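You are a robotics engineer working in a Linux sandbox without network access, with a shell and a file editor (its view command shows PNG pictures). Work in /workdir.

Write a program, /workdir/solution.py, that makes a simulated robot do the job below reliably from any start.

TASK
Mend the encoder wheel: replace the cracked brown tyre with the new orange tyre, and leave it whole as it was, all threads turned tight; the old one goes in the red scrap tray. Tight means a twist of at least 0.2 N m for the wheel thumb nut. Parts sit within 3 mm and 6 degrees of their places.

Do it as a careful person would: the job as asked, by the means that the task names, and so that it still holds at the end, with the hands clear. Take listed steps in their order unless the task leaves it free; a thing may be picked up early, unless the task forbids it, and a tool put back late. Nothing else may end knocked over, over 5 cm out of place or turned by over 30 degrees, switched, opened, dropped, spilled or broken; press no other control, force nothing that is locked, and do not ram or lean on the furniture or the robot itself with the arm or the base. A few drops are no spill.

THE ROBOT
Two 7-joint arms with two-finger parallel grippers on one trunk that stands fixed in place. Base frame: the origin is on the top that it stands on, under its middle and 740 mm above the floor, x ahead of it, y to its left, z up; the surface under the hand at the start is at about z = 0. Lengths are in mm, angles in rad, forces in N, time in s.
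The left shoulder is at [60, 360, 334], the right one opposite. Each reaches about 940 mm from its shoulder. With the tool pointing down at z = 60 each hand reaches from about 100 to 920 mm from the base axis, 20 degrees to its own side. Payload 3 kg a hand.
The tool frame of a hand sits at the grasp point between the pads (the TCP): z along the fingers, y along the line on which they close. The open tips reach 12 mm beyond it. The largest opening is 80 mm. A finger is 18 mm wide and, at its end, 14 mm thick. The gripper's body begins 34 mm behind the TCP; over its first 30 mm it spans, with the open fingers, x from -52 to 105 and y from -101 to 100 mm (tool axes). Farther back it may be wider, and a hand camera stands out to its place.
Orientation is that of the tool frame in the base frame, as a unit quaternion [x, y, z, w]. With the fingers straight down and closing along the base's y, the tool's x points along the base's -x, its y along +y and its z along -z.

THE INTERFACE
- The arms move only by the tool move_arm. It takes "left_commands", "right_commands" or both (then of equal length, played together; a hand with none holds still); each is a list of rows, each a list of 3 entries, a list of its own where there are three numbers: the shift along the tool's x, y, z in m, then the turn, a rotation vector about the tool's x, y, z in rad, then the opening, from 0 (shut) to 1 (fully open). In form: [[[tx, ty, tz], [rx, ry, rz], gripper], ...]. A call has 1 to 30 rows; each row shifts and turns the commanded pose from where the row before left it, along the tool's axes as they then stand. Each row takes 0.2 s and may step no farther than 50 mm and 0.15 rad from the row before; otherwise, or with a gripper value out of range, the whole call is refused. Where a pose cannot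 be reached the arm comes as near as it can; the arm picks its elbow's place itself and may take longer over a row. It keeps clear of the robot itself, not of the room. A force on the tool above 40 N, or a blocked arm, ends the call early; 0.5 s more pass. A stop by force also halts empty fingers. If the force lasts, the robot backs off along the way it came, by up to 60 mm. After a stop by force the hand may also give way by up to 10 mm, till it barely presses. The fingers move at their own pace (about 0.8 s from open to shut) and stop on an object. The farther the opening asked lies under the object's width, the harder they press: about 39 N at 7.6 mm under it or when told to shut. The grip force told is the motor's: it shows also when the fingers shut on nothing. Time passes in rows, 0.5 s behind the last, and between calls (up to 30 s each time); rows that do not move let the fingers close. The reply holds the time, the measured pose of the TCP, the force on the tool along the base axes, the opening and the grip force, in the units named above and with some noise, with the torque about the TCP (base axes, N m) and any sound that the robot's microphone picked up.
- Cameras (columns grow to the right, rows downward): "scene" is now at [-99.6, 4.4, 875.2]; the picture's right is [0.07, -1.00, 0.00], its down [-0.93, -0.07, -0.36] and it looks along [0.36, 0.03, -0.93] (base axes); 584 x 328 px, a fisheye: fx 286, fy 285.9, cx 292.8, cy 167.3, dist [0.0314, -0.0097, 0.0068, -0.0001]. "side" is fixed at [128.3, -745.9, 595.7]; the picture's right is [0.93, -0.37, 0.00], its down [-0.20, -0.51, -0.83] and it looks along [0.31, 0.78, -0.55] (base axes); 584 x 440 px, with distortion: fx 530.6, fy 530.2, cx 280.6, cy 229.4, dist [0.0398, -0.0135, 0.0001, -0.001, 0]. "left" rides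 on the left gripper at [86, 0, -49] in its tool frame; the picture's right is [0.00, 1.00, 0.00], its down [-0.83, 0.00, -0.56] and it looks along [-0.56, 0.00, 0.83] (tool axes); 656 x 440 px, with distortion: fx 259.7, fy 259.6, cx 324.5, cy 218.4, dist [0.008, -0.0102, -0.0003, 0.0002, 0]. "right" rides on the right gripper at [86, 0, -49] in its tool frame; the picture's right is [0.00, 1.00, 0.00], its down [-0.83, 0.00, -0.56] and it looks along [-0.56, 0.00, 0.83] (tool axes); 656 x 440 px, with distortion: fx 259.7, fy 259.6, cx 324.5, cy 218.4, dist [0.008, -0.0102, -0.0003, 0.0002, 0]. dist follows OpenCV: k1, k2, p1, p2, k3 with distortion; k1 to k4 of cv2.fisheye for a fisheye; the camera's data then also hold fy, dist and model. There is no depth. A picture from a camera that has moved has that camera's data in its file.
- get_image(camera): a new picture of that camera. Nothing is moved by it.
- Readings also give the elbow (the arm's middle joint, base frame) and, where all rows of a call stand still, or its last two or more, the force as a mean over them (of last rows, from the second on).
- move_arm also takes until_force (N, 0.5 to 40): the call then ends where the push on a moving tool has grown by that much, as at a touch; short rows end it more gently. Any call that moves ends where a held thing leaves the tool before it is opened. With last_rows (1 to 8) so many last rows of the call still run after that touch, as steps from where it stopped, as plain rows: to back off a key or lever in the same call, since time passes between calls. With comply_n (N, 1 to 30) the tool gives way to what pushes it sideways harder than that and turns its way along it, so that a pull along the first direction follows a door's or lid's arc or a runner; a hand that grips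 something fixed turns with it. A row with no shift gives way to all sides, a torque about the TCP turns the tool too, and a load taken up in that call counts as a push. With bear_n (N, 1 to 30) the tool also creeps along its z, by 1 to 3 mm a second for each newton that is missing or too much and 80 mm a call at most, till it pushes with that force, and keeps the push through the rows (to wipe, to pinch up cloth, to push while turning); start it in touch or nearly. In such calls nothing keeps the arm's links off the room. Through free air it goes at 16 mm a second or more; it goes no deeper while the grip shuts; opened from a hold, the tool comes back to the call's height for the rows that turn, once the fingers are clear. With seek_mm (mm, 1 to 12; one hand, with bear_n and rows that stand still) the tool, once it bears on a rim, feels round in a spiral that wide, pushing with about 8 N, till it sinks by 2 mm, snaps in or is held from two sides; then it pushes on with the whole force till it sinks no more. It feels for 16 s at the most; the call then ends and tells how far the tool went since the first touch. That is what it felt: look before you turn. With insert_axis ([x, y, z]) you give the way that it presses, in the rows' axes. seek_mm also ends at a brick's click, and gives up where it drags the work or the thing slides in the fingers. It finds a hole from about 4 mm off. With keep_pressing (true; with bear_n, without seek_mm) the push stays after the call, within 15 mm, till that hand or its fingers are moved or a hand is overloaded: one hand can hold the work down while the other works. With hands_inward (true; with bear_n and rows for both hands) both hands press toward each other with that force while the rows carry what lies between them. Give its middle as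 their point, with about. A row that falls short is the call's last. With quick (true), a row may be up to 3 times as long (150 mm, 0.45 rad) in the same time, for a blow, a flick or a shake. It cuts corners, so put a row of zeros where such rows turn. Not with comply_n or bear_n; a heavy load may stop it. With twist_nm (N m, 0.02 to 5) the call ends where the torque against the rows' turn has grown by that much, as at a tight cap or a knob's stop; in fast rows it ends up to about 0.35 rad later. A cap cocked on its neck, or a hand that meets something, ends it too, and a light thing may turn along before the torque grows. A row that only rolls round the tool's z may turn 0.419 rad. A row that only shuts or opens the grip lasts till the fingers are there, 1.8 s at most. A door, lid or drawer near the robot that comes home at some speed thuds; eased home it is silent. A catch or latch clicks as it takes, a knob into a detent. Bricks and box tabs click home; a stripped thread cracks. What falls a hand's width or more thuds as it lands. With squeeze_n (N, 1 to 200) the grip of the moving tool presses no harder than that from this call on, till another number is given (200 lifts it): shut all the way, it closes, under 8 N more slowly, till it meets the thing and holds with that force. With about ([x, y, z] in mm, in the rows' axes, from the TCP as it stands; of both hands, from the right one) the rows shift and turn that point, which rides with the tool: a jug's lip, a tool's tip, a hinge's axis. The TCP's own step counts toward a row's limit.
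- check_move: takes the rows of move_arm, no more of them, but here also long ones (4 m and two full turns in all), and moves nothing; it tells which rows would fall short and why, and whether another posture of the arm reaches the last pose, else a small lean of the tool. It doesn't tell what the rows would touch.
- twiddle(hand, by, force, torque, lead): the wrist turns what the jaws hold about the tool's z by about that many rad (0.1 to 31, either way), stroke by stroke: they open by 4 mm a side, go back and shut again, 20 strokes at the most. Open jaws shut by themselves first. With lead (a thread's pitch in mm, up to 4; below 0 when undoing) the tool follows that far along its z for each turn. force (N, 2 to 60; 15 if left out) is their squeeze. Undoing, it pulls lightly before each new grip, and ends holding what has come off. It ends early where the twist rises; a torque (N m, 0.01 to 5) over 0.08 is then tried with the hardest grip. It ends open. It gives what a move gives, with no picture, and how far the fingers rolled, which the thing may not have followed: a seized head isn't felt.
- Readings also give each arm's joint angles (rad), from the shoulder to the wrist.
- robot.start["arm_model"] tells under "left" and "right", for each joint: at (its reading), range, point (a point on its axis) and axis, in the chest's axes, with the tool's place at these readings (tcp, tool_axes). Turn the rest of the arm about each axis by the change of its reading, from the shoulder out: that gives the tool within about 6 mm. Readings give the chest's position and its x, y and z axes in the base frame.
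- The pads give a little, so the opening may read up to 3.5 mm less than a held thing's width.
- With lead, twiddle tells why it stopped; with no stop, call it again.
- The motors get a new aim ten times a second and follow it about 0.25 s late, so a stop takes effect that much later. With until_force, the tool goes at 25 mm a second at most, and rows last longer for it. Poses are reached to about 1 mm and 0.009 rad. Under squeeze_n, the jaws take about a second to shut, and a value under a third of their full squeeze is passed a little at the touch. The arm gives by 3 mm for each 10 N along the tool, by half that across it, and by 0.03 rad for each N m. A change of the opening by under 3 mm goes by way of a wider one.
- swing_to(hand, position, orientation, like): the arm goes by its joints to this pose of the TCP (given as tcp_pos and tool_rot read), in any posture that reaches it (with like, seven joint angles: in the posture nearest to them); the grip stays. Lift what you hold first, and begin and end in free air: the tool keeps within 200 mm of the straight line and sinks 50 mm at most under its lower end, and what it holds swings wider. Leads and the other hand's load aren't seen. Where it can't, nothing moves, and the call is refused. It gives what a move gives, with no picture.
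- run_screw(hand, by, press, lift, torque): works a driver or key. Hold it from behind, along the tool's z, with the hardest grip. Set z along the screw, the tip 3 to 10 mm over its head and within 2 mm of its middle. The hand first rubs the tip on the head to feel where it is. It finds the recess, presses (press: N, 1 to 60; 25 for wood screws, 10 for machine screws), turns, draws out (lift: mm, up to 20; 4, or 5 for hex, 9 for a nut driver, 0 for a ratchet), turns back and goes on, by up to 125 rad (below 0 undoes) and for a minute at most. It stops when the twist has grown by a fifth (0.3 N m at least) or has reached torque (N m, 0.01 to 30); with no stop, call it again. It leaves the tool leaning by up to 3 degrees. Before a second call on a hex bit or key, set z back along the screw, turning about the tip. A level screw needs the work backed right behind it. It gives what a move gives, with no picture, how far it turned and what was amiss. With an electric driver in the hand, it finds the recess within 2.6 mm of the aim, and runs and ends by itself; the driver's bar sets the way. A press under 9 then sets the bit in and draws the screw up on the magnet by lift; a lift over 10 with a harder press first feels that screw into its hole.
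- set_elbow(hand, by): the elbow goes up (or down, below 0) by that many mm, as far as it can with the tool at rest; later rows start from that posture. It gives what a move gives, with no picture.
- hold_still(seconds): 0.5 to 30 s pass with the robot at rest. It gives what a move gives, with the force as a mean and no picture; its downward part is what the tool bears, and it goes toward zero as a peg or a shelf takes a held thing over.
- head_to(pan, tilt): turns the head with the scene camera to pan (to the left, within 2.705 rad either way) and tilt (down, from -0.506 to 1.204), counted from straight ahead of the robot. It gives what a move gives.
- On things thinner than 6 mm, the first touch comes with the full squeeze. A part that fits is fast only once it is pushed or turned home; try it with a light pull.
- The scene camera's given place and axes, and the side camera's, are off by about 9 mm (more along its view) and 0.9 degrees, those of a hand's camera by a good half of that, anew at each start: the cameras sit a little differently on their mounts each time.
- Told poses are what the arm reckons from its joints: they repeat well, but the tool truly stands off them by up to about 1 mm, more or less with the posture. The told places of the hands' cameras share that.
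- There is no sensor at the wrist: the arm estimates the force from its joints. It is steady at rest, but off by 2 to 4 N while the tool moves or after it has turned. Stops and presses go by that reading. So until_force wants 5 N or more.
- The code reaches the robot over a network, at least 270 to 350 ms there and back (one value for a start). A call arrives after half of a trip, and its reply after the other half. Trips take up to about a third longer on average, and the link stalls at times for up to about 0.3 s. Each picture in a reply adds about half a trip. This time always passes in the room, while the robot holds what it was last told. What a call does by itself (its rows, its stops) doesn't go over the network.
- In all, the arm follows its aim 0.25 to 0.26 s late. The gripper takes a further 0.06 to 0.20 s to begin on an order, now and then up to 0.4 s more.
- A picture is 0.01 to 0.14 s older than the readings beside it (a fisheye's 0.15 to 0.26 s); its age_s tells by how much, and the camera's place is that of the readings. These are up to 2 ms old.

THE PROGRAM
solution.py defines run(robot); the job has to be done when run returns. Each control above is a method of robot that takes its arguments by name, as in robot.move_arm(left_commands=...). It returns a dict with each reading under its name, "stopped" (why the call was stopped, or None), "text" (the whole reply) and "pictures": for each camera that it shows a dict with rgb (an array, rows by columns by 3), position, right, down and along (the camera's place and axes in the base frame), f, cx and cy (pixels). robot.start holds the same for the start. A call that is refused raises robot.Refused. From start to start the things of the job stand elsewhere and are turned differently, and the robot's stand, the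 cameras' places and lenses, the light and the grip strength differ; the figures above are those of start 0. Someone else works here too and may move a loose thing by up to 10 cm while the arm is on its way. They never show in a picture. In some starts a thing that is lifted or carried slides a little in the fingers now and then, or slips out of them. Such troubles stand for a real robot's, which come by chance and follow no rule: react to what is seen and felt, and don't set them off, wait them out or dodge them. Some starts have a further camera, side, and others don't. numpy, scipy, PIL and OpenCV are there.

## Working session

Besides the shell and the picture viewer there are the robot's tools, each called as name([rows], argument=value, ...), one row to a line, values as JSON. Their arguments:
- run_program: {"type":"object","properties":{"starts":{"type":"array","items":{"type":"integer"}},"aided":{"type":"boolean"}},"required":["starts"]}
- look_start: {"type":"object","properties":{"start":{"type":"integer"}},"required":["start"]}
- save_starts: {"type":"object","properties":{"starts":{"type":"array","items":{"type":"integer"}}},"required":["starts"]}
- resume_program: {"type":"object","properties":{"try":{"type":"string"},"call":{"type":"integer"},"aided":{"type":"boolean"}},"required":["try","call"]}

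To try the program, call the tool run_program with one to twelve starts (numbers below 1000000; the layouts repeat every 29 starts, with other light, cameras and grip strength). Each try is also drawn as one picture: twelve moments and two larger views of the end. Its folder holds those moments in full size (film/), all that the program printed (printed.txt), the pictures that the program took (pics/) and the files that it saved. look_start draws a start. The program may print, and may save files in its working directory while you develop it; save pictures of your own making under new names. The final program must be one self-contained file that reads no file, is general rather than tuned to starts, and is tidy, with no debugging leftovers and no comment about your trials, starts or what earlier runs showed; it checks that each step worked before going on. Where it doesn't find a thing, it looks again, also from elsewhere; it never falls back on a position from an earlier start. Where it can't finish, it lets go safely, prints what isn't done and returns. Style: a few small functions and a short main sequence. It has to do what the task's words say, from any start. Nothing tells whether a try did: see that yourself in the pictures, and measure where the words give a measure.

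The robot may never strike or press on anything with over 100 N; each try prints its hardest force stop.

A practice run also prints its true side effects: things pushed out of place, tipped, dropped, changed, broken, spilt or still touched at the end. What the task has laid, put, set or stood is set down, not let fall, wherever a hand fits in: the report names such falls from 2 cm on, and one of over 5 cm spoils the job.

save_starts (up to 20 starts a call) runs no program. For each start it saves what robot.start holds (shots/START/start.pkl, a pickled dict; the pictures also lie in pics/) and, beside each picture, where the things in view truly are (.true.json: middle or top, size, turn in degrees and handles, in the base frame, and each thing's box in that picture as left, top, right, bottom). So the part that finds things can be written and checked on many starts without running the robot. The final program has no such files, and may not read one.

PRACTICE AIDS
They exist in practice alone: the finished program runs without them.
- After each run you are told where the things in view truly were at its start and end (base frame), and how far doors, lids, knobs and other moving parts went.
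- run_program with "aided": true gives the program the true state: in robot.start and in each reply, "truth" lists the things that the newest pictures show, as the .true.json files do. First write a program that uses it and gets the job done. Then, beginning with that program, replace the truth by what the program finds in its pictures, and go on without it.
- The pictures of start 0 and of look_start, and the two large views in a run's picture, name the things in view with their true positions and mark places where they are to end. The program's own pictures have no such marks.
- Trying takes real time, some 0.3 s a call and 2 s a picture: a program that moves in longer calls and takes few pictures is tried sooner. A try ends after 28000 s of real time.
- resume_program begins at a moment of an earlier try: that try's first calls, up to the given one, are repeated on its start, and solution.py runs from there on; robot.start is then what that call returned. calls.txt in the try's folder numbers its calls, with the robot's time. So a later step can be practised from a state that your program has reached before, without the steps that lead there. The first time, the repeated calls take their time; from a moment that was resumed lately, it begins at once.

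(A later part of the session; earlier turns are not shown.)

```bash
cd /workdir && cat src/3_job.py
```

```text
# ---------------------------------------------------------------- the steps

STROKE, NEAR_SEAT, TWIST_LIMIT = 3.8, 2.0, 1.2
SLANT_LIMIT = 0.35
MEETING = np.array([400.0, 0.0, 480.0])


def lie_in_hand(hand):
    """(how the held part lies, the view that shows it); parts may slide in the fingers."""
    (part, known), (origin, turn), view = hand.load, hand.pose, hand.look()
    guess = Lie(origin + turn.apply(known.centre * (1, 0, 1)), turn.apply(unit(known.axis * (1, 0, 1))))
    (near, quality), (far, rival) = (
        fit_part(view, part, guess, turn.apply(np.diag([slide, 1.5, slide])), turn.apply([(0.08, 0, 0), (0, swing, 0)]))
        for slide, swing in ((3, 0.12), (10, 0.6)))
    lie = guess if max(quality, rival) < 0.6 * part.least else far if rival > 1.15 * quality else near
    hand.note_load(part, lie)
    return lie, view


def facing_inward(hand, pose, back=0.0):
    """A pose from above, swung about the meeting point till the tool points at the other hand."""
    swing = Rotation.from_rotvec(-hand.sign * np.pi / 2 * AHEAD)
    return Frame(MEETING + swing.apply(raised(pose, back).origin - MEETING), swing * pose.turn)


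def hand_over(giver, taker):
    """Pass a part that is held upside down to the other hand, which then holds it upright."""
    part = giver.load[0]
    lie_in_hand(giver)
    offer = carrying_pose(giver, MEETING, -giver.sign * 0.75 * np.pi)
    grip = grip_pose(part, Lie(MEETING, UP), pointing_down(-taker.sign * 0.25 * np.pi))
    giver.unwind()
    giver.travel(facing_inward(giver, offer))
    taker.jaws(55)
    taker.travel(taker.gate)
    taker.travel(facing_inward(taker, grip, back=70))
    taker.feel(facing_inward(taker, grip), step=4)
    taker.clasp(part)
    taker.note_load(part, Lie(MEETING, taker.sign * LEFT))
    giver.jaws(80)
    giver.go(facing_inward(giver, offer, back=70), step=10)


class Job:
    """What is known of the bench, and the steps that work on it."""

    def __init__(self, robot):
        self.robot = robot
        self.hands = [Hand(robot, "right"), Hand(robot, "left")]
        self.hand = self.hands[0]
        self.wheel = self.tray = self.fixtures = None
        self.scene_error = np.zeros(3)
        self.places = {}
        self.troubles = 0
        self.tight = False

    # ------------------------------------------------------------ getting to know the bench

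    def scene_views(self):
        """Views of the whole bench, with the hands out of the way."""
        for hand in self.hands:
            hand.park()
        for pan in (0.0, 0.6, -0.6):
            self.robot.head_to(pan=pan, tilt=1.2)
            self.robot.hold_still(seconds=0.5)
            yield View(self.robot.get_image(camera="scene")["pictures"]["scene"], np.zeros(6))

    def survey(self):
        for view in self.scene_views():
            rough, tray, tyres = find_wheel(view), find_tray(view), sightings(view, NEW_TYRE)
            if rough and tray and tyres:
                break
        else:
            raise Trouble("the wheel, the tray and the new tyre are not all in sight")
        self.wheel = rough
        self.hands.sort(key=lambda hand: -hand.margin(np.array([rough.origin, tyres[0]])).min())
        self.use()
        self.scene_error = rough.origin - self.wheel.origin
        self.tray = Frame(tray.origin - self.scene_error, tray.turn)
        self.places = {part: self.seat(part).centre for part in (NUT, PLATE, OLD_TYRE)}
        self.places[NEW_TYRE] = tyres[0] - self.scene_error
        for hand in self.hands:
            hand.backdrop = backdrop(view, rough) - self.scene_error
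        self.fixtures = np.vstack([ROBOT_BODY, self.hand.backdrop, placed(self.wheel, WHEEL_BODY)])

    def seat(self, part, gap=0.0):
        return Lie(self.wheel.origin + (part.seat + gap) * UP, UP)

    def over_wheel(self, height, yaw=0.0, aside=0 * UP):
        return Frame(self.wheel.origin + height * UP + aside, self.wheel.turn * pointing_down(yaw))

    def other_hand(self):
        return self.hands[self.hand is self.hands[0]]

    def use(self, *points):
        """Bring in the hand that is loaded, or else best reaches the wheel and these points; park the other."""
        def merit(hand):
            return bool(hand.load), min(*hand.margin(np.array([self.wheel.origin, *points])), -5)

        self.hand = hand = max(self.hands, key=merit)
        self.other_hand().park()
        hand.come_in()
        if hand.mount is None:
            self.calibrate(hand)
        return hand

    def calibrate(self, hand):
        """Measure the wheel's place and the mount of the hand's camera from several sides."""
        outward = unit(self.wheel.origin - hand.shoulder) * max(15 - hand.margin(self.wheel.origin), 0)
        hand.travel(self.over_wheel(250, 0, outward + 30 * AHEAD))
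        views = [hand.look()]
        if not self.places:
            self.wheel = find_wheel(views[0]) or self.wheel
        for height, yaw, ahead in ((230, 2.4, 30), (150, 3.0, 0), (170, 0.7, 30), (190, 0, 50), (140, 0, 0)):
            hand.go(self.over_wheel(height, -hand.sign * yaw, outward + ahead * AHEAD))
            views.append(hand.look())
        result = fit_mount(views, self.wheel, with_nut=not self.places)
        if not result:
            raise Trouble("the bolts of the wheel's base are not seen")
        hand.mount, self.wheel = result

    # ------------------------------------------------------------ finding loose things

    def in_the_open(self, places):
        """Those of the places that are not within the robot, the backdrop or the wheel's housing."""
        return [place for place in places if 30 < (distance := apart(place, self.wheel.origin)) < 500
                and (distance < 110 or np.linalg.norm(self.fixtures - place, axis=1).min() > 14)]

    def lookouts(self, place, spot):
        """(place, height, yaw) from which to look for a thing, likeliest first; spot finds it in a scene view."""
        yaw = wrapped(1.9 * self.troubles)
        yield from ((place, TRAVEL_HEIGHT, yaw), (place, 230.0, yaw), (place, 230.0, yaw + np.pi))
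        for view in self.scene_views():
            places = self.in_the_open(seen - self.scene_error for seen in spot(view))
            yield from product(places[:3], [TRAVEL_HEIGHT], [yaw])
        yield from product(self.wheel.origin + np.outer((0, 200, -200), LEFT), [180.0], (0.0, 2.1, -2.1))

    def look_at(self, place, height, yaw):
        hand = self.use(place)
        hand.rise()
        if hand.wound_up() and not hand.load:
            hand.unwind()
        hand.travel(vantage(hand, place, height, yaw, self.fixtures))
        return hand.look()

    def find(self, part):
        """(how the part lies, a view from close above that shows it)."""
        for place, height, yaw in self.lookouts(self.places[part], lambda view: sightings(view, part)):
            for _ in range(3):
                view = self.look_at(place, height, yaw)
                places = [self.seat(part, 8).centre, place, *self.in_the_open(sightings(view, part))[:5]]
                lie = lie_among(view, part, sorted(places, key=lambda other: np.linalg.norm(other - place)))
                if not lie:
                    break
                if apart(lie.centre, place) < 30 and height == TRAVEL_HEIGHT:
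                    self.places[part] = lie.centre
                    return lie, view
                place, height = lie.centre, TRAVEL_HEIGHT
        raise Trouble(f"the {part.name} is nowhere to be seen")

    def locate_tray(self):
        for lookout in self.lookouts(self.tray.origin, lambda view: (find_tray(view) or ())[:1]):
            tray = find_tray(self.look_at(*lookout))
            if tray:
                self.tray = tray
                return
        raise Trouble("the tray is nowhere to be seen")

    # ------------------------------------------------------------ taking and putting

    def obstacles(self, view, place, spare=0.0):
        return np.vstack([self.fixtures, placed(self.tray, TRAY_RIM), clutter(view, self.wheel, place, spare)])

    def pick_up(self, part, lie, view):
        hand = self.use(lie.centre, self.tray.origin) if part is OLD_TYRE else self.hand
        radius, on_stud = max(part.drums)[0], apart(lie.centre, self.wheel.origin) < 6 and tilt(lie) < 0.3
        opening, turn = min(2 * radius + 18, 80), self.over_wheel(0).turn
        if not on_stud:
            choices = grip_choices(part, lie, heading(hand.pose.turn))
            turn = best_pose(hand, choices, opening, self.obstacles(view, lie.centre, radius + 12)).turn
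        hand.jaws(opening)
        hand.travel(raised(grip_pose(part, lie, turn), 45))
        for height in (22, 0):
            lie = lie_near(hand.look(), part, lie)
            if not lie:
                raise Trouble(f"the {part.name} has moved")
            if self.seated(part, lie):
                lie = self.seat(part)
            if hand.feel(raised(grip_pose(part, lie, turn), height), step=4) > 6:
                raise Trouble(f"the fingers met something on their way to the {part.name}")
        if part is NUT and on_stud:
            lie = self.unscrew()
        else:
            hand.clasp(part)
        hand.note_load(part, lie)
        hand.go(raised(hand.pose, 20), step=4)
        hand.rise()

    def set_down(self, spots, yaws, around):
        """Lower the load onto the best of these (cost, place) spots till it touches, and let go."""
        hand, part = self.hand, self.hand.load[0]
        choices = [(cost + 4 * abs(yaw), carrying_pose(hand, spot + 8 * UP, yaw))
                   for (cost, spot), yaw in product(spots, yaws)]
        pose = best_pose(hand, choices, hand.width + 10, around)
        spot, yaw = placed(pose, hand.load[1].centre) - 8 * UP, heading(pose.turn)
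        hand.travel(raised(pose, 45))
        lie_in_hand(hand)
        axis = carrying_pose(hand, spot, yaw).turn.apply(hand.load[1].axis)
        self.places[part] = spot + underside(part, axis) * UP
        pose = carrying_pose(hand, self.places[part], yaw)
        hand.feel(raised(pose, 8), step=5)
        if hand.feel(raised(pose, -4), step=1) > 14:
            raise Trouble(f"something is in the way of the {part.name}")
        hand.let_go()

    def put_aside(self):
        for height, yaw in ((TRAVEL_HEIGHT, 0.0), (250.0, np.pi)):
            view = self.look_at(self.wheel.origin, height, yaw)
            spots = free_spots(view, self.hands, self.wheel)
            if spots:
                untried = spots[self.troubles // 2 % len(spots):]
                return self.set_down(untried, YAWS, self.obstacles(view, untried[0][1]))
        raise Trouble("there is no free spot on the mat")

    def scrap(self):
        self.locate_tray()
        spots = [(1.2 * abs(x), placed(self.tray, [x, 0, 4])) for x in (0, -12, 12)]
        self.set_down(spots, wrapped(heading(self.tray.turn) + np.array([0, np.pi])), self.fixtures)

    def line_up(self, height, offset):
        """Steer the load's middle over the wheel's axis, by pictures that show both."""
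        hand = self.hand
        for _ in range(5):
            lie, view = lie_in_hand(hand)
            if abs(slant(hand)) > SLANT_LIMIT + 0.05:
                raise Trouble(f"the {hand.load[0].name} has turned in the fingers")
            aim = wheel_in(view, self.wheel) * FLAT + height * UP + offset
            if apart(lie.centre, aim) < 0.55 and abs(lie.centre[2] - height) < 1.5 and tilt(lie) < 0.08:
                return
            hand.go(carrying_pose(hand, aim, heading(self.wheel.turn)), step=4)

    def put_on(self):
        """Lower the load over the hub or stud till it sits, and let go."""
        hand, part = self.hand, self.hand.load[0]
        rest = self.seat(part, THREAD_LENGTH if part is NUT else 0).centre
        hand.travel(self.over_wheel(TRAVEL_HEIGHT))
        for offset in np.array([0 * UP, 0 * UP, AHEAD, -AHEAD, LEFT, -LEFT, 2 * AHEAD, -2 * AHEAD]):
            self.line_up(part.entry + underside(part, UP) + 3, offset)
            start = hand.pose
            depth = (placed(start, hand.load[1].centre) - rest)[2]
            if hand.feel(raised(start, -depth - 3), step=1) < 5:
                self.places[part] = rest
                return hand.let_go()
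            hand.go(start, step=4)
        raise Trouble(f"the {part.name} does not go on")

    # ------------------------------------------------------------ the thumb nut

    def nut_gap(self):
        """How far the nut stands above its seat."""
        lie, _ = fit_part(self.hand.look(), NUT, self.seat(NUT, 7), np.diag([1.0, 1.0, 10]), crowd=20)
        return lie.centre[2] - NUT.seat

    def wind_back(self, direction):
        """Open, wind the wrist back for a stroke and set the fingers round the nut; returns its gap."""
        hand = self.hand
        hand.jaws(42)
        hand.roll(hand.sign * (hand.joints[6] - WRIST_MIDDLE) - direction * STROKE / 2, 0.4)
        gap = self.nut_gap()
        hand.go(grip_pose(NUT, self.seat(NUT, max(gap, 0)), pointing_down(heading(hand.pose.turn))))
        return gap

    def unscrew(self):
        """Turn the nut back till a light pull brings it off the stud; returns how it then lies."""
        hand, self.tight = self.hand, False
        for _ in range(25):
            gap = self.wind_back(-1)
            hand.clasp(NUT, HARD if gap < NEAR_SEAT else LIGHT)
            hand.roll(-STROKE, 0.2, THREAD_PITCH, twist_nm=TWIST_LIMIT)
            if gap > THREAD_LENGTH - 1.5:
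                hand.clasp(NUT)
                start = hand.pose
                lifted = hand.feel(raised(start, 8), step=1.5, force=12) < 1.5
                if lifted and (gap := self.nut_gap()) > THREAD_LENGTH + 3:
                    return self.seat(NUT, gap)
                hand.feel(start, step=1.5, force=15)
        raise Trouble("the thumb nut does not come off")

    def run_down(self):
        """Spin the nut with a light grip till it is seen near its seat, and on by more than that gap."""
        hand, owed = self.hand, 2 * np.pi * (NEAR_SEAT / THREAD_PITCH + 0.75)
        for _ in range(30):
            gap, start = self.wind_back(1), hand.joints[6]
            hand.clasp(NUT, LIGHT)
            hand.roll(STROKE, 0.2, THREAD_PITCH, twist_nm=TWIST_LIMIT)
            owed -= abs(hand.joints[6] - start) if gap < NEAR_SEAT else 0
            if owed < 0:
                return
        raise Trouble("the thumb nut does not run down the stud")

    def tighten(self):
        """Turn the nut till the hardest grip slips round it; then test that it bears more than the twist asked."""
        for twist in (TWIST_LIMIT, 1.5 * TIGHT):
            gap = self.wind_back(1)
            self.hand.clasp(NUT)
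            stopped = self.hand.roll(STROKE / 2, 0.12, twist_nm=twist)
        return gap < NEAR_SEAT and "torque" in (stopped or "")

    def screw_on(self):
        self.put_on()
        self.run_down()
        self.tight = any(self.tighten() for _ in range(4))
        if not self.tight:
            raise Trouble("the thumb nut does not come tight")

    # ------------------------------------------------------------ bringing a part to its place

    def off_wheel(self, part, lie):
        return lie.centre[2] < 45

    def in_tray(self, part, lie):
        if not self.off_wheel(part, lie):
            return False
        self.locate_tray()
        inside = np.abs(self.tray.turn.inv().apply(lie.centre - self.tray.origin))[:2] < TRAY_SIZE[:2] / 2 - 22
        return inside.all() and tilt(lie) < 0.35

    def seated(self, part, lie):
        return np.linalg.norm(lie.centre - self.seat(part).centre) < 4.5 and tilt(lie) < np.radians(6)

    def fastened(self, part, lie):
        return self.tight and self.seated(part, lie)

    def free_hands(self):
        """Put down whatever is still held, open the fingers and draw them back."""
        for hand in self.hands:
            if not hand.load and hand.opening < 40:
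                hand.jaws(max(hand.width + 14, 42))
        if any(hand.load for hand in self.hands):
            self.put_aside()
        self.hand.rise()

    def bring(self, part, put, arrived):
        """Carry a part till it is seen to have arrived. After a trouble it is laid down, found and taken anew."""
        self.troubles = 0
        for _ in range(20):
            try:
                self.free_hands()
                lie, view = self.find(part)
                if arrived(part, lie):
                    return
                self.pick_up(part, lie, view)
                if abs(slant(self.hand)) < SLANT_LIMIT:
                    put()
                elif abs(slant(self.hand)) > np.pi - 0.5:
                    hand_over(self.hand, self.other_hand())
                else:
                    raise Trouble(f"the {part.name} is held aslant")
            except (Trouble, self.robot.Refused) as trouble:
                print(f"Trouble: {trouble}")
                self.troubles += 1
                if self.hand.width < 8:
                    below = at_height(self.hand.pose, 12).origin
                    self.places[part] = below if self.in_the_open([below]) else self.seat(part).centre
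        raise Trouble(f"too many troubles with the {part.name}")


def run(robot):
    job = Job(robot)
    steps = [
        ("find the things", job.survey),
        ("unscrew the thumb nut", lambda: job.bring(NUT, job.put_aside, job.off_wheel)),
        ("take off the side plate", lambda: job.bring(PLATE, job.put_aside, job.off_wheel)),
        ("put the old tyre in the tray", lambda: job.bring(OLD_TYRE, job.scrap, job.in_tray)),
        ("put on the new tyre", lambda: job.bring(NEW_TYRE, job.put_on, job.seated)),
        ("put back the side plate", lambda: job.bring(PLATE, job.put_on, job.seated)),
        ("screw the thumb nut tight", lambda: job.bring(NUT, job.screw_on, job.fastened)),
        ("see that the old tyre is still in the tray", lambda: job.bring(OLD_TYRE, job.scrap, job.in_tray)),
        ("move the hands clear", lambda: job.hand.rise(300)),
    ]
    for done, (_, step) in enumerate(steps):
        try:
            step()
        except (Trouble, robot.Refused) as trouble:
            print(f"Stopped: {trouble}. Not done: " + "; ".join(name for name, _ in steps[done:]))
            with suppress(Trouble, robot.Refused):
                job.free_hands()
            return
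    print("The wheel has its new tyre, the nut is tight, and the old tyre is in the tray.")
```

```bash
cd /workdir && cat dev/build.sh && dev/build.sh && wc -l solution.py && python3 -m pyflakes solution.py; cat src/1_vision.py
```

```text
#!/bin/bash
cd /workdir; cat src/[0-9]*.py "$@" > solution.py; python3 -c "import solution"; wc -l solution.py
1105 solution.py
1105 solution.py
"""Change the tyre of the encoder wheel.

The scene camera finds things roughly. A hand camera, calibrated on the four bolts of the wheel's
base, measures each part by its rims, on the bench and in the fingers. Units: mm, rad, N, N m.
"""
from collections import namedtuple
from contextlib import suppress
from functools import cached_property
from itertools import product

import cv2
import numpy as np
from scipy import ndimage
from scipy.optimize import least_squares
from scipy.spatial.transform import Rotation

AHEAD, LEFT, UP = np.eye(3)
FLAT = np.array([1.0, 1.0, 0.0])

# drums: (radius, bottom, top) from the part's middle; the last drum is the one to grip.
# grip: height of the TCP over that drum's middle. seat: height of the part's middle on the wheel.
# entry: height of the hub or stud that its bore goes over. least: quality of fit that counts as seen.
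Part = namedtuple("Part", "name colour drums bore grip seat entry least")
NUT = Part("thumb nut", "steel", ((8.0, -7.5, -2.5), (13.2, -2.5, 7.5)), 4.0, 3.8, 105.5, 110.0, 0.36)
PLATE = Part("side plate", "blue", ((23.7, -7.0, -3.0), (14.75, -3.0, 7.0)), 4.3, 8.3, 91.0, 110.0, 0.35)
OLD_TYRE = Part("old tyre", "brown", ((27.5, -8.0, 8.0),), 17.0, 5.5, 76.0, 84.0, 0.23)
NEW_TYRE = Part("new tyre", "orange", ((27.5, -8.0, 8.0),), 17.0, 5.5, 76.0, 84.0, 0.34)
BOLTS = np.array([(x, y, 10.0) for x in (-32.0, 32.0) for y in (-62.0, 62.0)])
WASHER_RADIUS = 7.0
THREAD_PITCH, THREAD_LENGTH, TIGHT = 1.25, 7.5, 0.2
TRAY_SIZE = np.array([110.0, 130.0, 28.0])
MAT_COLOUR = np.float32([0.38, 0.47, 0.41])
PLAIN_BROWN = np.float32([0.24, 0.14, 0.05])

Lie = namedtuple("Lie", "centre axis")
Frame = namedtuple("Frame", "origin turn")


def yawed(angle):
    return Rotation.from_euler("z", angle)


def placed(frame, points):
    """Points given in a frame, in base axes."""
    return frame.origin + frame.turn.apply(points)


def unit(vectors):
    return vectors / (np.linalg.norm(vectors, axis=-1, keepdims=True) + 1e-9)


def apart(a, b):
    """Level distance between points."""
    return np.linalg.norm((a - b)[..., :2], axis=-1)


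def tilt(lie):
    return np.arccos(np.clip(lie.axis[2], -1, 1))


def underside(part, axis):
    """How far the part reaches below its middle."""
    return max(radius * np.hypot(*axis[:2]) - level * axis[2] for radius, *levels in part.drums for level in levels)


def grid(centre, half_x, half_y, cell):
    """Level grid of points round a centre."""
    x, y = np.mgrid[-half_x:half_x + cell / 2:cell, -half_y:half_y + cell / 2:cell]
    return centre + np.stack([x, y, 0 * x], axis=-1)


CELL = 2.0
BENCH = grid(np.array([290.0, 0.0, 0.0]), 370, 600, CELL)


# ---------------------------------------------------------------- pictures

def sample(image, pixels):
    """Values of an image at an array of pixels; zero outside it."""
    table = pixels.astype(np.float32).reshape(len(pixels), -1, 2)
    return cv2.remap(image, table, None, cv2.INTER_LINEAR).reshape(pixels.shape[:-1] + image.shape[2:])


def greenness(rgb):
    return 1 - (rgb[..., 0] + rgb[..., 2] + 0.04) / (2 * rgb[..., 1] + 0.04)


class View:
    """A picture, balanced on the green mat. mount corrects the camera's told place and axes."""

    def __init__(self, picture, mount):
        self.picture, self.blurs = picture, {}
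        self.remount(mount)
        rgb = picture["rgb"].astype(np.float32) / 255
        soft = cv2.GaussianBlur(rgb, (0, 0), 3)
        lit = soft[soft[..., 1] > min(0.2, soft[..., 1].max() / 2)]
        mat = lit[greenness(lit) > np.percentile(greenness(lit), 90) - 0.04]
        self.rgb = rgb * MAT_COLOUR / np.median(mat, axis=0)

    def remount(self, mount):
        axes = np.column_stack([self.picture[key] for key in ("right", "down", "along")])
        self.origin = self.picture["position"] + axes @ mount[:3]
        self.axes = axes @ Rotation.from_rotvec(mount[3:]).as_matrix()

    def project(self, points):
        lens, k = self.picture, self.picture.get("dist", np.zeros(5))
        local = (points - self.origin) @ self.axes
        depth = np.maximum(local[..., 2], 0.4 * np.hypot(local[..., 0], local[..., 1]) + 1e-6)
        x, y = local[..., 0] / depth, local[..., 1] / depth
        r2 = x * x + y * y + 1e-12
        if lens.get("model") == "fisheye":
            t2 = np.arctan(np.sqrt(r2)) ** 2
            gain = np.sqrt(t2 / r2) * (1 + t2 * (k[0] + t2 * (k[1] + t2 * (k[2] + t2 * k[3]))))
            u, v = x * gain, y * gain
        else:
            gain = 1 + r2 * (k[0] + r2 * (k[1] + r2 * k[4])) + 2 * (k[2] * y + k[3] * x)
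            u, v = x * gain + k[3] * r2, y * gain + k[2] * r2
        return np.stack([lens["f"] * u + lens["cx"], lens.get("fy", lens["f"]) * v + lens["cy"]], -1)

    @cached_property
    def masks(self):
        soft = cv2.GaussianBlur(self.rgb, (0, 0), 0.7)
        hue, strength, value = cv2.split(cv2.cvtColor(soft, cv2.COLOR_RGB2HSV))
        green = greenness(cv2.GaussianBlur(self.rgb, (0, 0), 1.2))
        masks = {
            "mat": (green > 0.08) & (hue > 85) & (hue < 180) & (value > 0.27),
            "blue": (hue > 195) & (hue < 235) & (strength > 0.38) & (value > 0.17),
            "red": ((hue < 12) | (hue > 340)) & (strength > 0.35) & (value > 0.2),
            "orange": (hue > 15) & (hue < 36) & (strength > 0.55) & (value > 0.24),
            "brown": (hue > 17) & (hue < 65) & (strength > 0.28),
            "steel": (green < 0.09) & (strength < 0.27) & (value > 0.2),
        }
        return {name: mask.astype(np.float32) for name, mask in masks.items()}

    def shows(self, colour, points):
        return sample(self.masks[colour], self.project(points))

    def blurred(self, colour, sigma):
        """The picture, without the old tyre's pattern and with a colour's mask as a fourth channel."""
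        if (colour, sigma) not in self.blurs:
            plain = np.where(self.masks[colour][..., None] * (colour == "brown"), PLAIN_BROWN, self.rgb)
            self.blurs[colour, sigma] = cv2.GaussianBlur(np.dstack([plain, self.masks[colour]]), (0, 0), sigma)
        return self.blurs[colour, sigma]

    def outline(self, rings):
        """(pixels, their normals) of rings of points."""
        pixels = self.project(rings)
        along = unit(np.roll(pixels, 1, axis=-2) - np.roll(pixels, -1, axis=-2))
        return pixels, along[..., ::-1] * (1, -1)


# ---------------------------------------------------------------- finding things

def spot_filter(image, inner, outer, margin):
    """How much a ring or disc stands out from a band round it; radii in cells."""
    size = int(outer + 2 * margin) + 1
    radius = np.hypot(*np.mgrid[-size:size + 1, -size:size + 1])
    spot = (radius >= inner) & (radius <= outer)
    band = (radius > outer + margin) & (radius <= outer + 2 * margin)
    return cv2.filter2D(image, -1, spot / spot.sum() - band / band.sum())


def likeness(view, part, points):
    """For a level grid of points: how much the colours there look like the part."""
    radius = max(drum[0] for drum in part.drums)
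    return spot_filter(view.shows(part.colour, points), part.bore / CELL, radius / CELL, 8 / CELL)


def peaks(scores, points, least):
    """The points where the scores peak, best first."""
    top = (scores > least) & (scores == ndimage.maximum_filter(scores, 25))
    found = []
    for point in points[top][np.argsort(-scores[top])]:
        if all(apart(point, other) > 25 for other in found):
            found.append(point)
    return found


def broad(view, points):
    """For a level grid of points: which lie off the mat, or behind a thing much larger than the parts."""
    bench = ndimage.uniform_filter(view.shows("mat", points) + view.shows("red", points), int(30 / CELL))
    return ndimage.grey_opening(bench < 0.5, int(140 / CELL))


def sightings(view, part):
    """The places on the bench where the colours look like the part, likeliest first."""
    points = BENCH + 12 * UP
    return peaks(likeness(view, part, points) * ~ndimage.minimum_filter(broad(view, points), 15), points, 0.25)


def find_tray(view):
    """Frame of the red tray, with y along its long side, or None."""
    points = BENCH + TRAY_SIZE[2] * UP
    red = (view.shows("red", points) > 0.5).astype(np.uint8)
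    outlines = cv2.findContours(cv2.morphologyEx(red, cv2.MORPH_OPEN, np.ones((3, 3))),
                                cv2.RETR_EXTERNAL, cv2.CHAIN_APPROX_SIMPLE)[0]
    for outline in sorted(outlines, key=cv2.contourArea, reverse=True)[:3]:
        corners = cv2.boxPoints(cv2.minAreaRect(outline))[:, ::-1] * CELL + points[0, 0, :2]
        sides = sorted(np.diff(corners[:3], axis=0), key=np.linalg.norm)
        if np.all(np.abs(np.linalg.norm(sides, axis=1) - TRAY_SIZE[:2]) < 25):
            return Frame(np.append(corners.mean(axis=0), 0), yawed(np.arctan2(-sides[1][0], sides[1][1])))
    return None


def washer_map(view, points, cell):
    """For a level grid of points: how much each looks like a bright washer on the dark base."""
    light = sample(view.rgb.min(axis=2), view.project(points))
    ground = ndimage.grey_opening(ndimage.gaussian_filter(light, 1 / cell), int(18 / cell))
    bright = np.clip((light / (ground + 0.03) - 1.3) / 0.7, 0, 1)
    return spot_filter(bright, 0, WASHER_RADIUS / cell, 2 / cell)


def find_wheel(view):
    """Rough frame of the wheel's base, from its pattern of bolts and its blue plate, or None."""
    points = BENCH + BOLTS[0, 2] * UP
    washers = ndimage.gaussian_filter(ndimage.maximum_filter(washer_map(view, points, CELL), 4), 1)
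    plate = ndimage.maximum_filter(likeness(view, PLATE, BENCH + PLATE.seat * UP), 9)
    cells = np.argwhere(plate > 0.15)
    best, frame = 0.25, None
    for yaw in np.radians(np.arange(-90, 90, 2)) if len(cells) else ():
        offsets = yawed(yaw).apply(BOLTS)[:, None, :2] / CELL
        scores = ndimage.map_coordinates(washers, (cells + offsets).T, order=1)
        scores = np.sort(scores, axis=1)[:, :3].mean(axis=1)
        if scores.max() > best:
            best, frame = scores.max(), Frame(BENCH[tuple(cells[scores.argmax()])], yawed(yaw))
    return frame


def find_bolts(view, wheel, within):
    """[(bolt in the base's frame, its pixel)] for the bolts seen within so many mm of their places."""
    found, cell = [], 0.25
    for bolt in BOLTS:
        place = placed(wheel, bolt)
        points = grid(place, within + 16, within + 16, cell)
        scores = washer_map(view, points, cell) * (apart(points, place) < within + 2)
        if scores.max() > 0.6:
            weights = np.maximum(scores - 0.8 * scores.max(), 0)
            found.append((bolt, view.project(np.tensordot(weights, points) / weights.sum())))
    return found


def find_nut(view, wheel):
    """Like find_bolts, for the thumb nut on its seat: a mark near the camera."""
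    seat = NUT.seat * UP
    lie, quality = fit_part(view, NUT, Lie(wheel.origin + seat, UP), (4 * AHEAD, 4 * LEFT), crowd=15)
    return [(seat, view.project(lie.centre))] if quality > NUT.least else []


def bolt_misses(view, wheel, bolts):
    return [miss for bolt, pixel in bolts for miss in view.project(placed(wheel, bolt)) - pixel]


def fit_mount(views, wheel, with_nut):
    """(mount of a hand camera, frame of the wheel) that explain the bolts in these views, or None."""
    def unpack(x):
        for view in views:
            view.remount(x[:6])
        return Frame(np.append(x[6:8], 0), yawed(x[8]))

    def misses(x):
        frame = unpack(x)
        pixels = [miss for view, bolts in zip(views, seen) for miss in bolt_misses(view, frame, bolts)]
        return np.r_[pixels, x[:3] / 40, x[3:6] / 0.05]

    x = np.r_[np.zeros(6), wheel.origin[:2], wheel.turn.as_rotvec()[2]]
    for within in (16, 6, 2):
        seen = [find_bolts(view, unpack(x), within) for view in views]
        if sum(map(len, seen)) < 2 * len(views):
            return None
        if with_nut and within < 8:
            seen = [bolts + 3 * find_nut(view, unpack(x)) for view, bolts in zip(views, seen)]
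        result = least_squares(misses, x, loss="soft_l1", f_scale=0.3, x_scale="jac")
        x = result.x
    return (x[:6], unpack(x)) if np.median(np.abs(result.fun)) < 0.5 else None


def wheel_in(view, wheel):
    """Where the wheel's axis stands by this view's bolts, which cancels the error of the arm's posture."""
    bolts = find_bolts(view, wheel, 3)

    def misses(shift):
        return np.r_[bolt_misses(view, Frame(wheel.origin + shift, wheel.turn), bolts), 0.3 * shift]

    return wheel.origin + least_squares(misses, np.zeros(3), loss="soft_l1", f_scale=0.3).x


def rims(view, part, centres, axes, count):
    """For many guesses of how a part lies: (a ring on its face, [(a rim, which of its points show)])."""
    eye = view.origin - centres
    height = np.sum(eye * axes, axis=1, keepdims=True)
    toward = unit(eye - height * axes)
    reach = np.sum(eye * toward, axis=1, keepdims=True)
    angles = np.linspace(0, 2 * np.pi, count, endpoint=False)
    cos, sin = np.cos(angles), np.sin(angles)
    spokes = cos[:, None] * toward[:, None] + sin[:, None] * np.cross(axes, toward)[:, None]

    def ring(radius, level):
        return (centres + level * axes)[:, None] + radius * spokes

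    bore = ring(part.bore, np.where(height > 0, part.drums[-1][2], part.drums[0][1]))
    found = [(bore, np.ones(bore.shape[:2], bool))]
    for drum, (end, facing) in product(part.drums, ((1, -1), (2, 1))):
        radius, level = drum[0], drum[end]
        seen = (facing * (height - level) > 0) | (reach * cos > radius)
        for other in set(part.drums) - {drum}:
            for cut in np.linspace(other[1] + 0.1, other[2] - 0.1, 3):
                t = (cut - level) / (height - level + 1e-6)
                passing = np.hypot((1 - t) * radius * cos + t * reach, (1 - t) * radius * sin)
                seen &= (t < 0) | (passing > other[0])
        found.append((ring(radius, level), seen))
    radius, bottom, top = part.drums[-1]
    return ring(0.4 * part.bore + 0.6 * radius, np.where(height > 0, top, bottom)), found


def agreement(view, part, centres, axes):
    """For many guesses: from 0 to 1, how well the part's colour fills its face and edges follow its rims."""
    face, edges = rims(view, part, centres, axes, 32)
    rings, seen = (np.stack(column, axis=1) for column in zip(*edges))
    pixels, normals = view.outline(rings)
    image, along = view.blurred(part.colour, 1.1), normals[..., ::-1] * (1, -1)
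    a, b, c, d = (sample(image, pixels + 1.8 * way) for way in (normals, -normals, along, -along))
    weights = np.float32([1, 1, 1, 0 if part is NUT else 0.02])
    step, slip = np.sqrt((a - b) ** 2 @ weights), np.sqrt((c - d) ** 2 @ weights)
    edge = np.maximum(step - 0.7 * slip, 0) / (step + 0.08) * np.minimum(0.3 + np.maximum(a, b)[..., 3], 1)
    found, shown = (seen * edge).sum(axis=2), seen.sum(axis=2)
    widest = 1 + 2 * part.drums.index(max(part.drums)) + np.arange(2)
    outer, bore = found[:, widest].sum(axis=1) / shown[:, widest].sum(axis=1), found[:, 0] / shown[:, 0]
    whole = found.sum(axis=1) / np.sqrt(100 * shown.sum(axis=1))
    filled = view.shows(part.colour, face).mean(axis=1)
    facing = np.abs(np.sum(unit(view.origin - centres) * axes, axis=1))
    doubts = [0.15 + filled, 0.4 + 1.7 * facing, 1.2 * outer / (whole + 0.01), 0.4 + 1.5 * bore]
    return whole * np.minimum(doubts, 1).prod(axis=0)


def sharpen(view, part, lies, x):
    """Improve the numbers x of a lie till its rims run along the nearest edges."""
    offsets = np.arange(-3, 3.01, 0.1)

    def rings(x):
        return map(np.vstack, zip(*rims(view, part, *lies(x[None]), 90)[1]))

    def misses(x):
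        off = np.sum((view.project(next(rings(x)))[seen] - pixels) * normals, axis=1) - edge
        return np.r_[weight * off, 0.3 * x]

    for reach in (2.5, 1.5, 1.5):
        points, seen = rings(x)
        pixels, normals = (values[seen] for values in view.outline(points))
        a, b = (sample(view.blurred(part.colour, 0.7), pixels[:, None] + (offsets[:, None] + side) * normals[:, None])
                for side in (0.5, -0.5))
        steps = ndimage.gaussian_filter1d(np.linalg.norm((a - b)[..., :3], axis=-1), 4)
        steps *= (steps > np.roll(steps, 1, 1)) & (steps > np.roll(steps, -1, 1)) & (np.abs(offsets) < 2.9)
        steps *= np.exp(-(offsets / reach) ** 2 / 2)
        edge, weight = offsets[steps.argmax(axis=1)], np.minimum(steps.max(axis=1) / 0.04, 1)
        x = least_squares(misses, x, loss="cauchy", f_scale=0.3 * reach, xtol=1e-3).x
    return x


def fit_part(view, part, guess, shifts, tilts=(), crowd=50):
    """(lie, quality) of the part, searched by evolution within the given shifts and tilts of a guess."""
    moves = np.array([np.r_[s, 0, 0, 0] for s in shifts] + [np.r_[0, 0, 0, t] for t in tilts])

    def lies(x):
        return guess.centre + x @ moves[:, :3], Rotation.from_rotvec(x @ moves[:, 3:]).apply(guess.axis)

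    rng = np.random.default_rng(0)
    x = rng.uniform(-1, 1, (20 * crowd, len(moves))) * rng.uniform(0.2, 1, (20 * crowd, 1))
    scores = agreement(view, part, *lies(x))
    for _ in range(8 * len(moves)):
        best = np.argsort(-scores)[:crowd]
        a, b, c = x[rng.choice(best, (3, 2 * crowd))]
        fresh = np.clip(a + rng.uniform(0.2, 0.8, (2 * crowd, 1)) * (b - c), -1, 1)
        x, scores = np.vstack([x[best], fresh]), np.r_[scores[best], agreement(view, part, *lies(fresh))]
    return Lie(*lies(np.clip(sharpen(view, part, lies, x[scores.argmax()]), -1.2, 1.2))), scores.max()


def fit_any_way(view, part, centre, within, axes):
    """(lie, quality) of the part near a point: flat, either way up, unless it fits much better near one of the axes."""
    two_sided, shifts = len(part.drums) > 1, within * np.eye(3)
    fits = [fit_part(view, part, Lie(centre, axis), shifts) for axis in (UP, -UP)[:1 + two_sided]]
    for axis in axes:
        lie, quality = fit_part(view, part, Lie(centre, axis), shifts, 0.7 * np.linalg.svd(axis[None])[2][1:])
        fits.append((lie if two_sided or lie.axis[2] > 0 else Lie(lie.centre, -lie.axis), 0.8 * quality))
    return max(fits, key=lambda fit: fit[1])


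def lie_near(view, part, guess):
    """How the part lies near a guess; the guess stands if only its colour shows there. None if it is gone."""
    lie, quality = fit_any_way(view, part, guess.centre, 10, [guess.axis])
    if quality > 0.8 * part.least:
        return lie
    face, _ = rims(view, part, guess.centre[None], guess.axis[None], 32)
    return guess if view.shows(part.colour, face).mean() > 0.7 else None


def wrong_tyre(view, part, lie):
    """In shade the tyres are much alike in colour, but the old one's face is mottled and the new one's plain."""
    face, _ = rims(view, part, lie.centre[None], lie.axis[None], 32)
    light = np.log(sample(view.blurred("orange", 0.7), view.project(face))[..., 0] + 0.06)
    plain = np.median(np.abs(np.diff(light, 2))) < 0.1 or view.shows("orange", face).mean() > 0.8
    return part is (OLD_TYRE if plain else NEW_TYRE)


def lie_among(view, part, places):
    """How the part lies at the first place that shows it clearly, or else at the best; None if at none."""
    axes = (UP, AHEAD, LEFT, -UP, -AHEAD, -LEFT)[:3 * len(part.drums)]
    best, found = part.least, None
    for place in places:
        lie, quality = fit_any_way(view, part, place, 14, axes)
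        if quality > best and not wrong_tyre(view, part, lie):
            best, found = quality, lie
        if best > 1.4 * part.least:
            break
    return found
python3.13: No module named pyflakes
```

```bash
cd /workdir && cat src/2_hands.py
```

```text
# ---------------------------------------------------------------- the hands

TRAVEL_HEIGHT = 150.0
REACH = (310.0, 780.0)
WRIST_MIDDLE = -0.785
LIGHT, HARD = 20, 200


class Trouble(Exception):
    """A step did not work out."""


def pointing_down(yaw, pitch=0.0):
    return Rotation.from_euler("yz", (np.pi + pitch, yaw))


def heading(turn):
    x, y, _ = turn.apply(LEFT)
    return np.arctan2(-x, y)


def wrapped(angle):
    return (angle + np.pi) % (2 * np.pi) - np.pi


def raised(pose, by):
    return Frame(pose.origin + by * UP, pose.turn)


def at_height(pose, height):
    return raised(pose, height - pose.origin[2])


def difference(a, b):
    """How far two poses are apart; a turn counts as the way of a point 60 mm out."""
    return np.linalg.norm(a.origin - b.origin) + 60 * (a.turn.inv() * b.turn).magnitude()


class Hand:
    """One arm with its gripper and camera. load is (part, its lie in the tool's frame) or None."""

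    def __init__(self, robot, side):
        self.robot, self.side = robot, side
        self.sign = 1 if side == "left" else -1
        self.shoulder = np.array([60.0, 360.0 * self.sign, 0.0])
        self.gate = Frame(np.array([300.0, 620.0 * self.sign, 480.0]), pointing_down(0))
        self.berth = Frame(np.array([-210.0, 780.0 * self.sign, 480.0]), pointing_down(1.4 * self.sign))
        self.mount, self.load, self.opening = None, None, 80.0
        self.backdrop = np.empty((0, 3))
        self.read(robot.start)

    def read(self, reply):
        self.pose = Frame(np.array(reply[f"{self.side}_tcp_pos"]), Rotation.from_quat(reply[f"{self.side}_tool_rot"]))
        self.width, self.joints = reply[f"{self.side}_gripper_width"], reply[f"{self.side}_joint angles"]
        if self.load and self.width < 8:
            name, self.load = self.load[0].name, None
            raise Trouble(f"the {name} slipped out of the fingers")
        return reply.get("stopped")

    def look(self):
        reply = self.robot.get_image(camera=self.side)
        return View(reply["pictures"][self.side], np.zeros(6) if self.mount is None else self.mount)

    def polar(self, point):
        x, y, z = point - self.shoulder
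        return np.array([np.hypot(x, y), np.arctan2(y, x), z])

    def margin(self, point):
        """How far a point lies inside the ring that this hand reaches from above."""
        distance = apart(point, self.shoulder)
        return np.minimum(distance - REACH[0], REACH[1] - distance)

    def strain(self, pose):
        """Zero for a pose that the arm takes with ease, more the nearer it comes to its limits."""
        wrist = pose.origin - 210 * pose.turn.apply(UP)
        roll = wrapped(self.sign * (heading(pose.turn) - self.polar(wrist)[1]) - WRIST_MIDDLE)
        return 100 * max(abs(roll) - 2.4, 0) + max(-self.margin(wrist), 0)

    def rows(self, poses, step, turn_step=0.13):
        """Rows that swing round the shoulder through these poses and keep the wrist within its range."""
        rows, wrist = [], self.joints[6] - WRIST_MIDDLE
        for start, goal in zip([self.pose, *poses], poses):
            way = self.polar(goal.origin) - self.polar(start.origin)
            wind = wrapped(wrist + self.sign * (heading(goal.turn) - heading(start.turn) - way[1])) - wrist
            wrist, spin = wrist + wind, self.sign * wind + way[1]
            lean = ((yawed(spin) * start.turn).inv() * goal.turn).as_rotvec()
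            length, angle = np.linalg.norm(goal.origin - start.origin), abs(spin) + np.linalg.norm(lean)
            t = np.linspace(0, 1, int(max(length / step, angle / turn_step)) + 2)[:, None]
            radius, bearing, height = (self.polar(start.origin) + t * way).T
            points = np.column_stack([radius * np.cos(bearing), radius * np.sin(bearing), height])
            turns = Rotation.from_rotvec(t * spin * UP) * start.turn * Rotation.from_rotvec(t * lean)
            shifts = turns[:-1].inv().apply(np.diff(points, axis=0)) / 1000
            rolls = (turns[:-1].inv() * turns[1:]).as_rotvec()
            rows += [[shift.tolist(), roll.tolist(), self.opening / 80] for shift, roll in zip(shifts, rolls)]
        return rows

    def play(self, rows, **options):
        """Play rows; returns why they were stopped, or None."""
        for first in range(0, len(rows), 30):
            stopped = self.read(self.robot.move_arm(**{f"{self.side}_commands": rows[first:first + 30]}, **options))
            if stopped:
                return stopped
        return None

    def go(self, goal, step=30.0):
        """Move through free air and make sure of arriving."""
        for _ in range(3):
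            stopped = self.play(self.rows([goal], step))
            if stopped or difference(goal, self.pose) < 2.5:
                break
        if stopped or difference(goal, self.pose) > 6:
            raise Trouble(f"the {self.side} hand did not get to {goal.origin.round()}: {stopped or 'out of reach'}")

    def feel(self, goal, step, force=7):
        """Move slowly till the tool touches something; returns how many mm were left along the tool."""
        self.play(self.rows([goal], step), until_force=force)
        return abs((goal.origin - self.pose.origin) @ goal.turn.apply(UP))

    def route(self, goal):
        """Poses that lead up, across and down to a goal, clear of the backdrop and the robot; or None."""
        passed = apart(self.backdrop[:, None], np.linspace(self.pose.origin, goal.origin, 15)).min(axis=1) < 135
        height = max(TRAVEL_HEIGHT, goal.origin[2], self.pose.origin[2], *self.backdrop[passed, 2] + 40)
        up, over = at_height(self.pose, height), at_height(goal, height)
        for via in (up, Frame(over.origin, up.turn), Frame(up.origin, over.turn)):
            rows = self.rows([up, via, over, goal], 120, 0.6)
            if "fall short" not in self.robot.check_move(**{f"{self.side}_commands": rows})["text"]:
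                return [up, via, over, goal]
        return None

    def travel(self, goal):
        if difference(goal, self.pose) < 4:
            return
        route = self.route(goal)
        if not route:
            raise Trouble(f"the {self.side} hand has no way to {goal.origin.round()}")
        for pose in route:
            if difference(pose, self.pose) > 4:
                self.go(pose)

    def rise(self, height=TRAVEL_HEIGHT):
        if self.pose.origin[2] < height - 3:
            self.go(at_height(self.pose, height), step=12 if self.load else 30)

    def wound_up(self):
        return max(abs(self.joints[2]), abs(self.joints[4])) > 1.2

    def unwind(self):
        """Swing to the arm's plain posture, high above the bench."""
        self.play(self.rows([at_height(self.pose, max(self.pose.origin[2], 380))], 25))
        place = self.shoulder + yawed(-0.7 * self.sign).apply([360, 0, 460])
        self.read(self.robot.swing_to(hand=self.side, position=place.tolist(), like=[0.7, -0.7, 0, 2.3, 0, 1.5, 0.7],
                                      orientation=pointing_down(0).as_quat().tolist()))

    def parked(self):
        return difference(self.berth, self.pose) < 20

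    def park(self):
        if not self.parked():
            if not self.route(self.gate):
                self.unwind()
            self.travel(self.gate)
            self.go(self.berth, step=40)

    def come_in(self):
        if self.parked():
            self.go(self.gate, step=40)
            self.unwind()

    def jaws(self, opening, squeeze=HARD):
        self.opening, self.load = min(opening, 80.0), None
        self.play([[[0, 0, 0], [0, 0, 0], self.opening / 80]], squeeze_n=squeeze)

    def clasp(self, part, squeeze=HARD):
        self.jaws(0, squeeze)
        if all(abs(self.width - 2 * drum[0]) > 4 for drum in part.drums):
            raise Trouble(f"the fingers did not close round the {part.name}")

    def note_load(self, part, lie):
        back = self.pose.turn.inv()
        self.load = part, Lie(back.apply(lie.centre - self.pose.origin), back.apply(lie.axis))

    def let_go(self):
        """Take the push off what the hand has set down, open, and draw back."""
        self.go(raised(self.pose, 0.7))
        self.jaws(self.width + 10)
        self.go(raised(self.pose, 35), step=10)

    def roll(self, angle, step, lead=0.0, **options):
        """Turn about the fingers' axis, clockwise from behind, following a thread; returns why it stopped, or None."""
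        count = int(abs(angle) / step) + 1
        row = [[0, 0, lead / 1000 * angle / count / (2 * np.pi)], [0, 0, angle / count], self.opening / 80]
        return self.play([row] * count, **options)


# ---------------------------------------------------------------- choosing poses

def column(x, y, radius, top, bottom=0):
    """Points that fill an upright cylinder."""
    rings = product(np.arange(radius, 0, -25), np.linspace(0, 2 * np.pi, 32), np.arange(top, bottom, -20))
    return np.array([(x + r * np.cos(angle), y + r * np.sin(angle), z) for r, angle, z in rings])


ROBOT_BODY = np.vstack([column(0, 0, 55, 400)]
                       + [column(60, y, *size) for y in (360, -360) for size in ((90, 260), (120, 400, 260))])
WHEEL_BODY = np.vstack([column(0, 0, 28, 88), column(0, 0, 14, 112), column(50, 0, 12, 82),
                        column(0, 34, 14, 34), column(0, -34, 14, 34), grid(8 * UP, 45, 75, 7.5).reshape(-1, 3)])
TRAY_RIM = np.array([point for point in grid(TRAY_SIZE[2] * UP, *TRAY_SIZE[:2] / 2, 10).reshape(-1, 3)
                     if np.any(np.abs(point[:2]) > TRAY_SIZE[:2] / 2 - 1)])
YAWS = np.radians(np.arange(-180, 180, 15))


def backdrop(view, wheel):
    """Points that fill what stands behind the wheel: broad things count as steep and tall."""
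    tall = (broad(view, BENCH) & (BENCH[..., 0] > wheel.origin[0] + 100))[::8, ::8]
    heights = 3 * 8 * CELL * np.cumsum(tall, axis=0) * tall
    return np.vstack([BENCH[::8, ::8][heights > z] + z * UP for z in range(20, 300, 45)])


def clutter(view, wheel, centre, spare):
    """Points on top of the low things round a place, but for a radius to spare."""
    tower = cv2.convexHull(view.project(placed(wheel, WHEEL_BODY)).astype(np.int32))
    others = cv2.fillConvexPoly(cv2.blur(1 - view.masks["mat"], (5, 5)), tower, 0)
    points = grid(centre * FLAT + 12 * UP, 140, 140, 5)
    tops = points + np.where(view.shows("red", points) > 0.5, TRAY_SIZE[2] - 12, 4)[..., None] * UP
    return tops[(sample(others, view.project(points)) > 0.6) & (apart(points, centre) > spare)]


def clearance(pose, opening, points):
    """Least gap between the hand at a pose and these points; below zero they overlap."""
    gap = opening / 2
    boxes = np.array([((-9, gap, -34), (9, gap + 17, 12)), ((-10, gap, -34), (10, gap + 26, -8)),
                      ((-52, -101, -110), (52, 101, -34)), ((0, -35, -110), (110, 35, -48)),
                      ((-55, -55, -300), (55, 55, -110))])
    local = pose.turn.inv().apply(points[apart(points, pose.origin) < 300] - pose.origin)[:, None]
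    local[..., 1] = np.abs(local[..., 1])
    return np.maximum(boxes[:, 0] - local, local - boxes[:, 1]).max(axis=-1).min(initial=99)


def best_pose(hand, choices, opening, points):
    """Of (cost, pose) choices, a cheap one that is clear of the points and that the arm can get to."""
    def badness(choice):
        gap = clearance(choice[1], opening, points)
        return choice[0] + hand.strain(choice[1]) - min(gap, 20) - 3 * min(gap, 4)

    for _, pose in sorted(choices, key=badness)[:60]:
        if hand.route(pose):
            return pose
    raise Trouble(f"the {hand.side} hand finds no clear way")


def vantage(hand, place, height, yaw, points):
    """A pose from which the hand's camera sees a place."""
    choices = [(0.15 * np.hypot(*back) + 6 * abs(extra),
                Frame(place * FLAT + yawed(yaw + extra).apply([*back, height]), pointing_down(yaw + extra)))
               for back in product((0, -50, -100, -150), (-100, -50, 0, 50, 100)) for extra in YAWS[::3]]
    return best_pose(hand, choices, 80, points)


def grip_pose(part, lie, turn):
    """The fingers take an upright part by its top drum, any other by its widest, and stay off the bench."""
    (_, bottom, top), height = (part.drums[-1], part.grip) if tilt(lie) < 0.7 else (max(part.drums), 3.0)
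    tips = -turn.apply([(9, 0, 12), (-9, 0, 12)])[:, 2].min()
    point = lie.centre + (bottom + top) / 2 * lie.axis
    return at_height(Frame(point, turn), max(point[2] + height - 12, 1.2) + tips)


def grip_choices(part, lie, yaw):
    """(cost, pose) of grips across the part, the cheaper the straighter they hold it."""
    for extra, pitch in product(YAWS, (0, -0.3, -0.48, -0.6, 0.45, 0.7, 0.9)):
        turn = pointing_down(yaw + extra, pitch)
        _, across, along = turn.inv().apply(lie.axis)
        effort = 4 * abs(extra) + 15 * bool(pitch) + 15 * abs(pitch)
        yield effort + 100 * abs(across) + 70 * along, grip_pose(part, lie, turn)


def slant(hand):
    """The pitch of the tool at which its load is upright."""
    x, _, z = hand.load[1].axis
    return np.arctan2(x, -z)


def carrying_pose(hand, centre, yaw):
    """The pose that holds the load as flat as the hand can, with its middle at a point."""
    pitch = np.clip(wrapped(2 * slant(hand) - 0.3) / 2 + 0.15, -0.5, 0.9)
    turn = pointing_down(yaw, pitch if abs(pitch) > 0.04 else 0.0)
    return Frame(centre - turn.apply(hand.load[1].centre), turn)


def free_spots(view, hands, wheel):
    """(cost, place) of spots on the bare mat near the wheel, with room all round and within easy reach."""
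    points = grid(wheel.origin, 200, 260, CELL)
    room = CELL * ndimage.distance_transform_edt(ndimage.uniform_filter(view.shows("mat", points), 5) > 0.55)
    distance = apart(points, wheel.origin)
    margins = [wheel.origin[0] + 50 - points[..., 0], 3 * (290 - np.abs(points[..., 1])), apart(points, UP) - 190,
               *(hand.margin(points) for hand in hands)]
    scores = np.minimum(room, 65) - 0.15 * np.abs(distance - 135) + 0.3 * np.minimum(margins, 0).sum(axis=0)
    scores[room < 30] = -np.inf
    return [(-spot[2], spot * FLAT) for spot in peaks(scores, np.dstack([points[..., :2], scores]), -60)[:4]]
```

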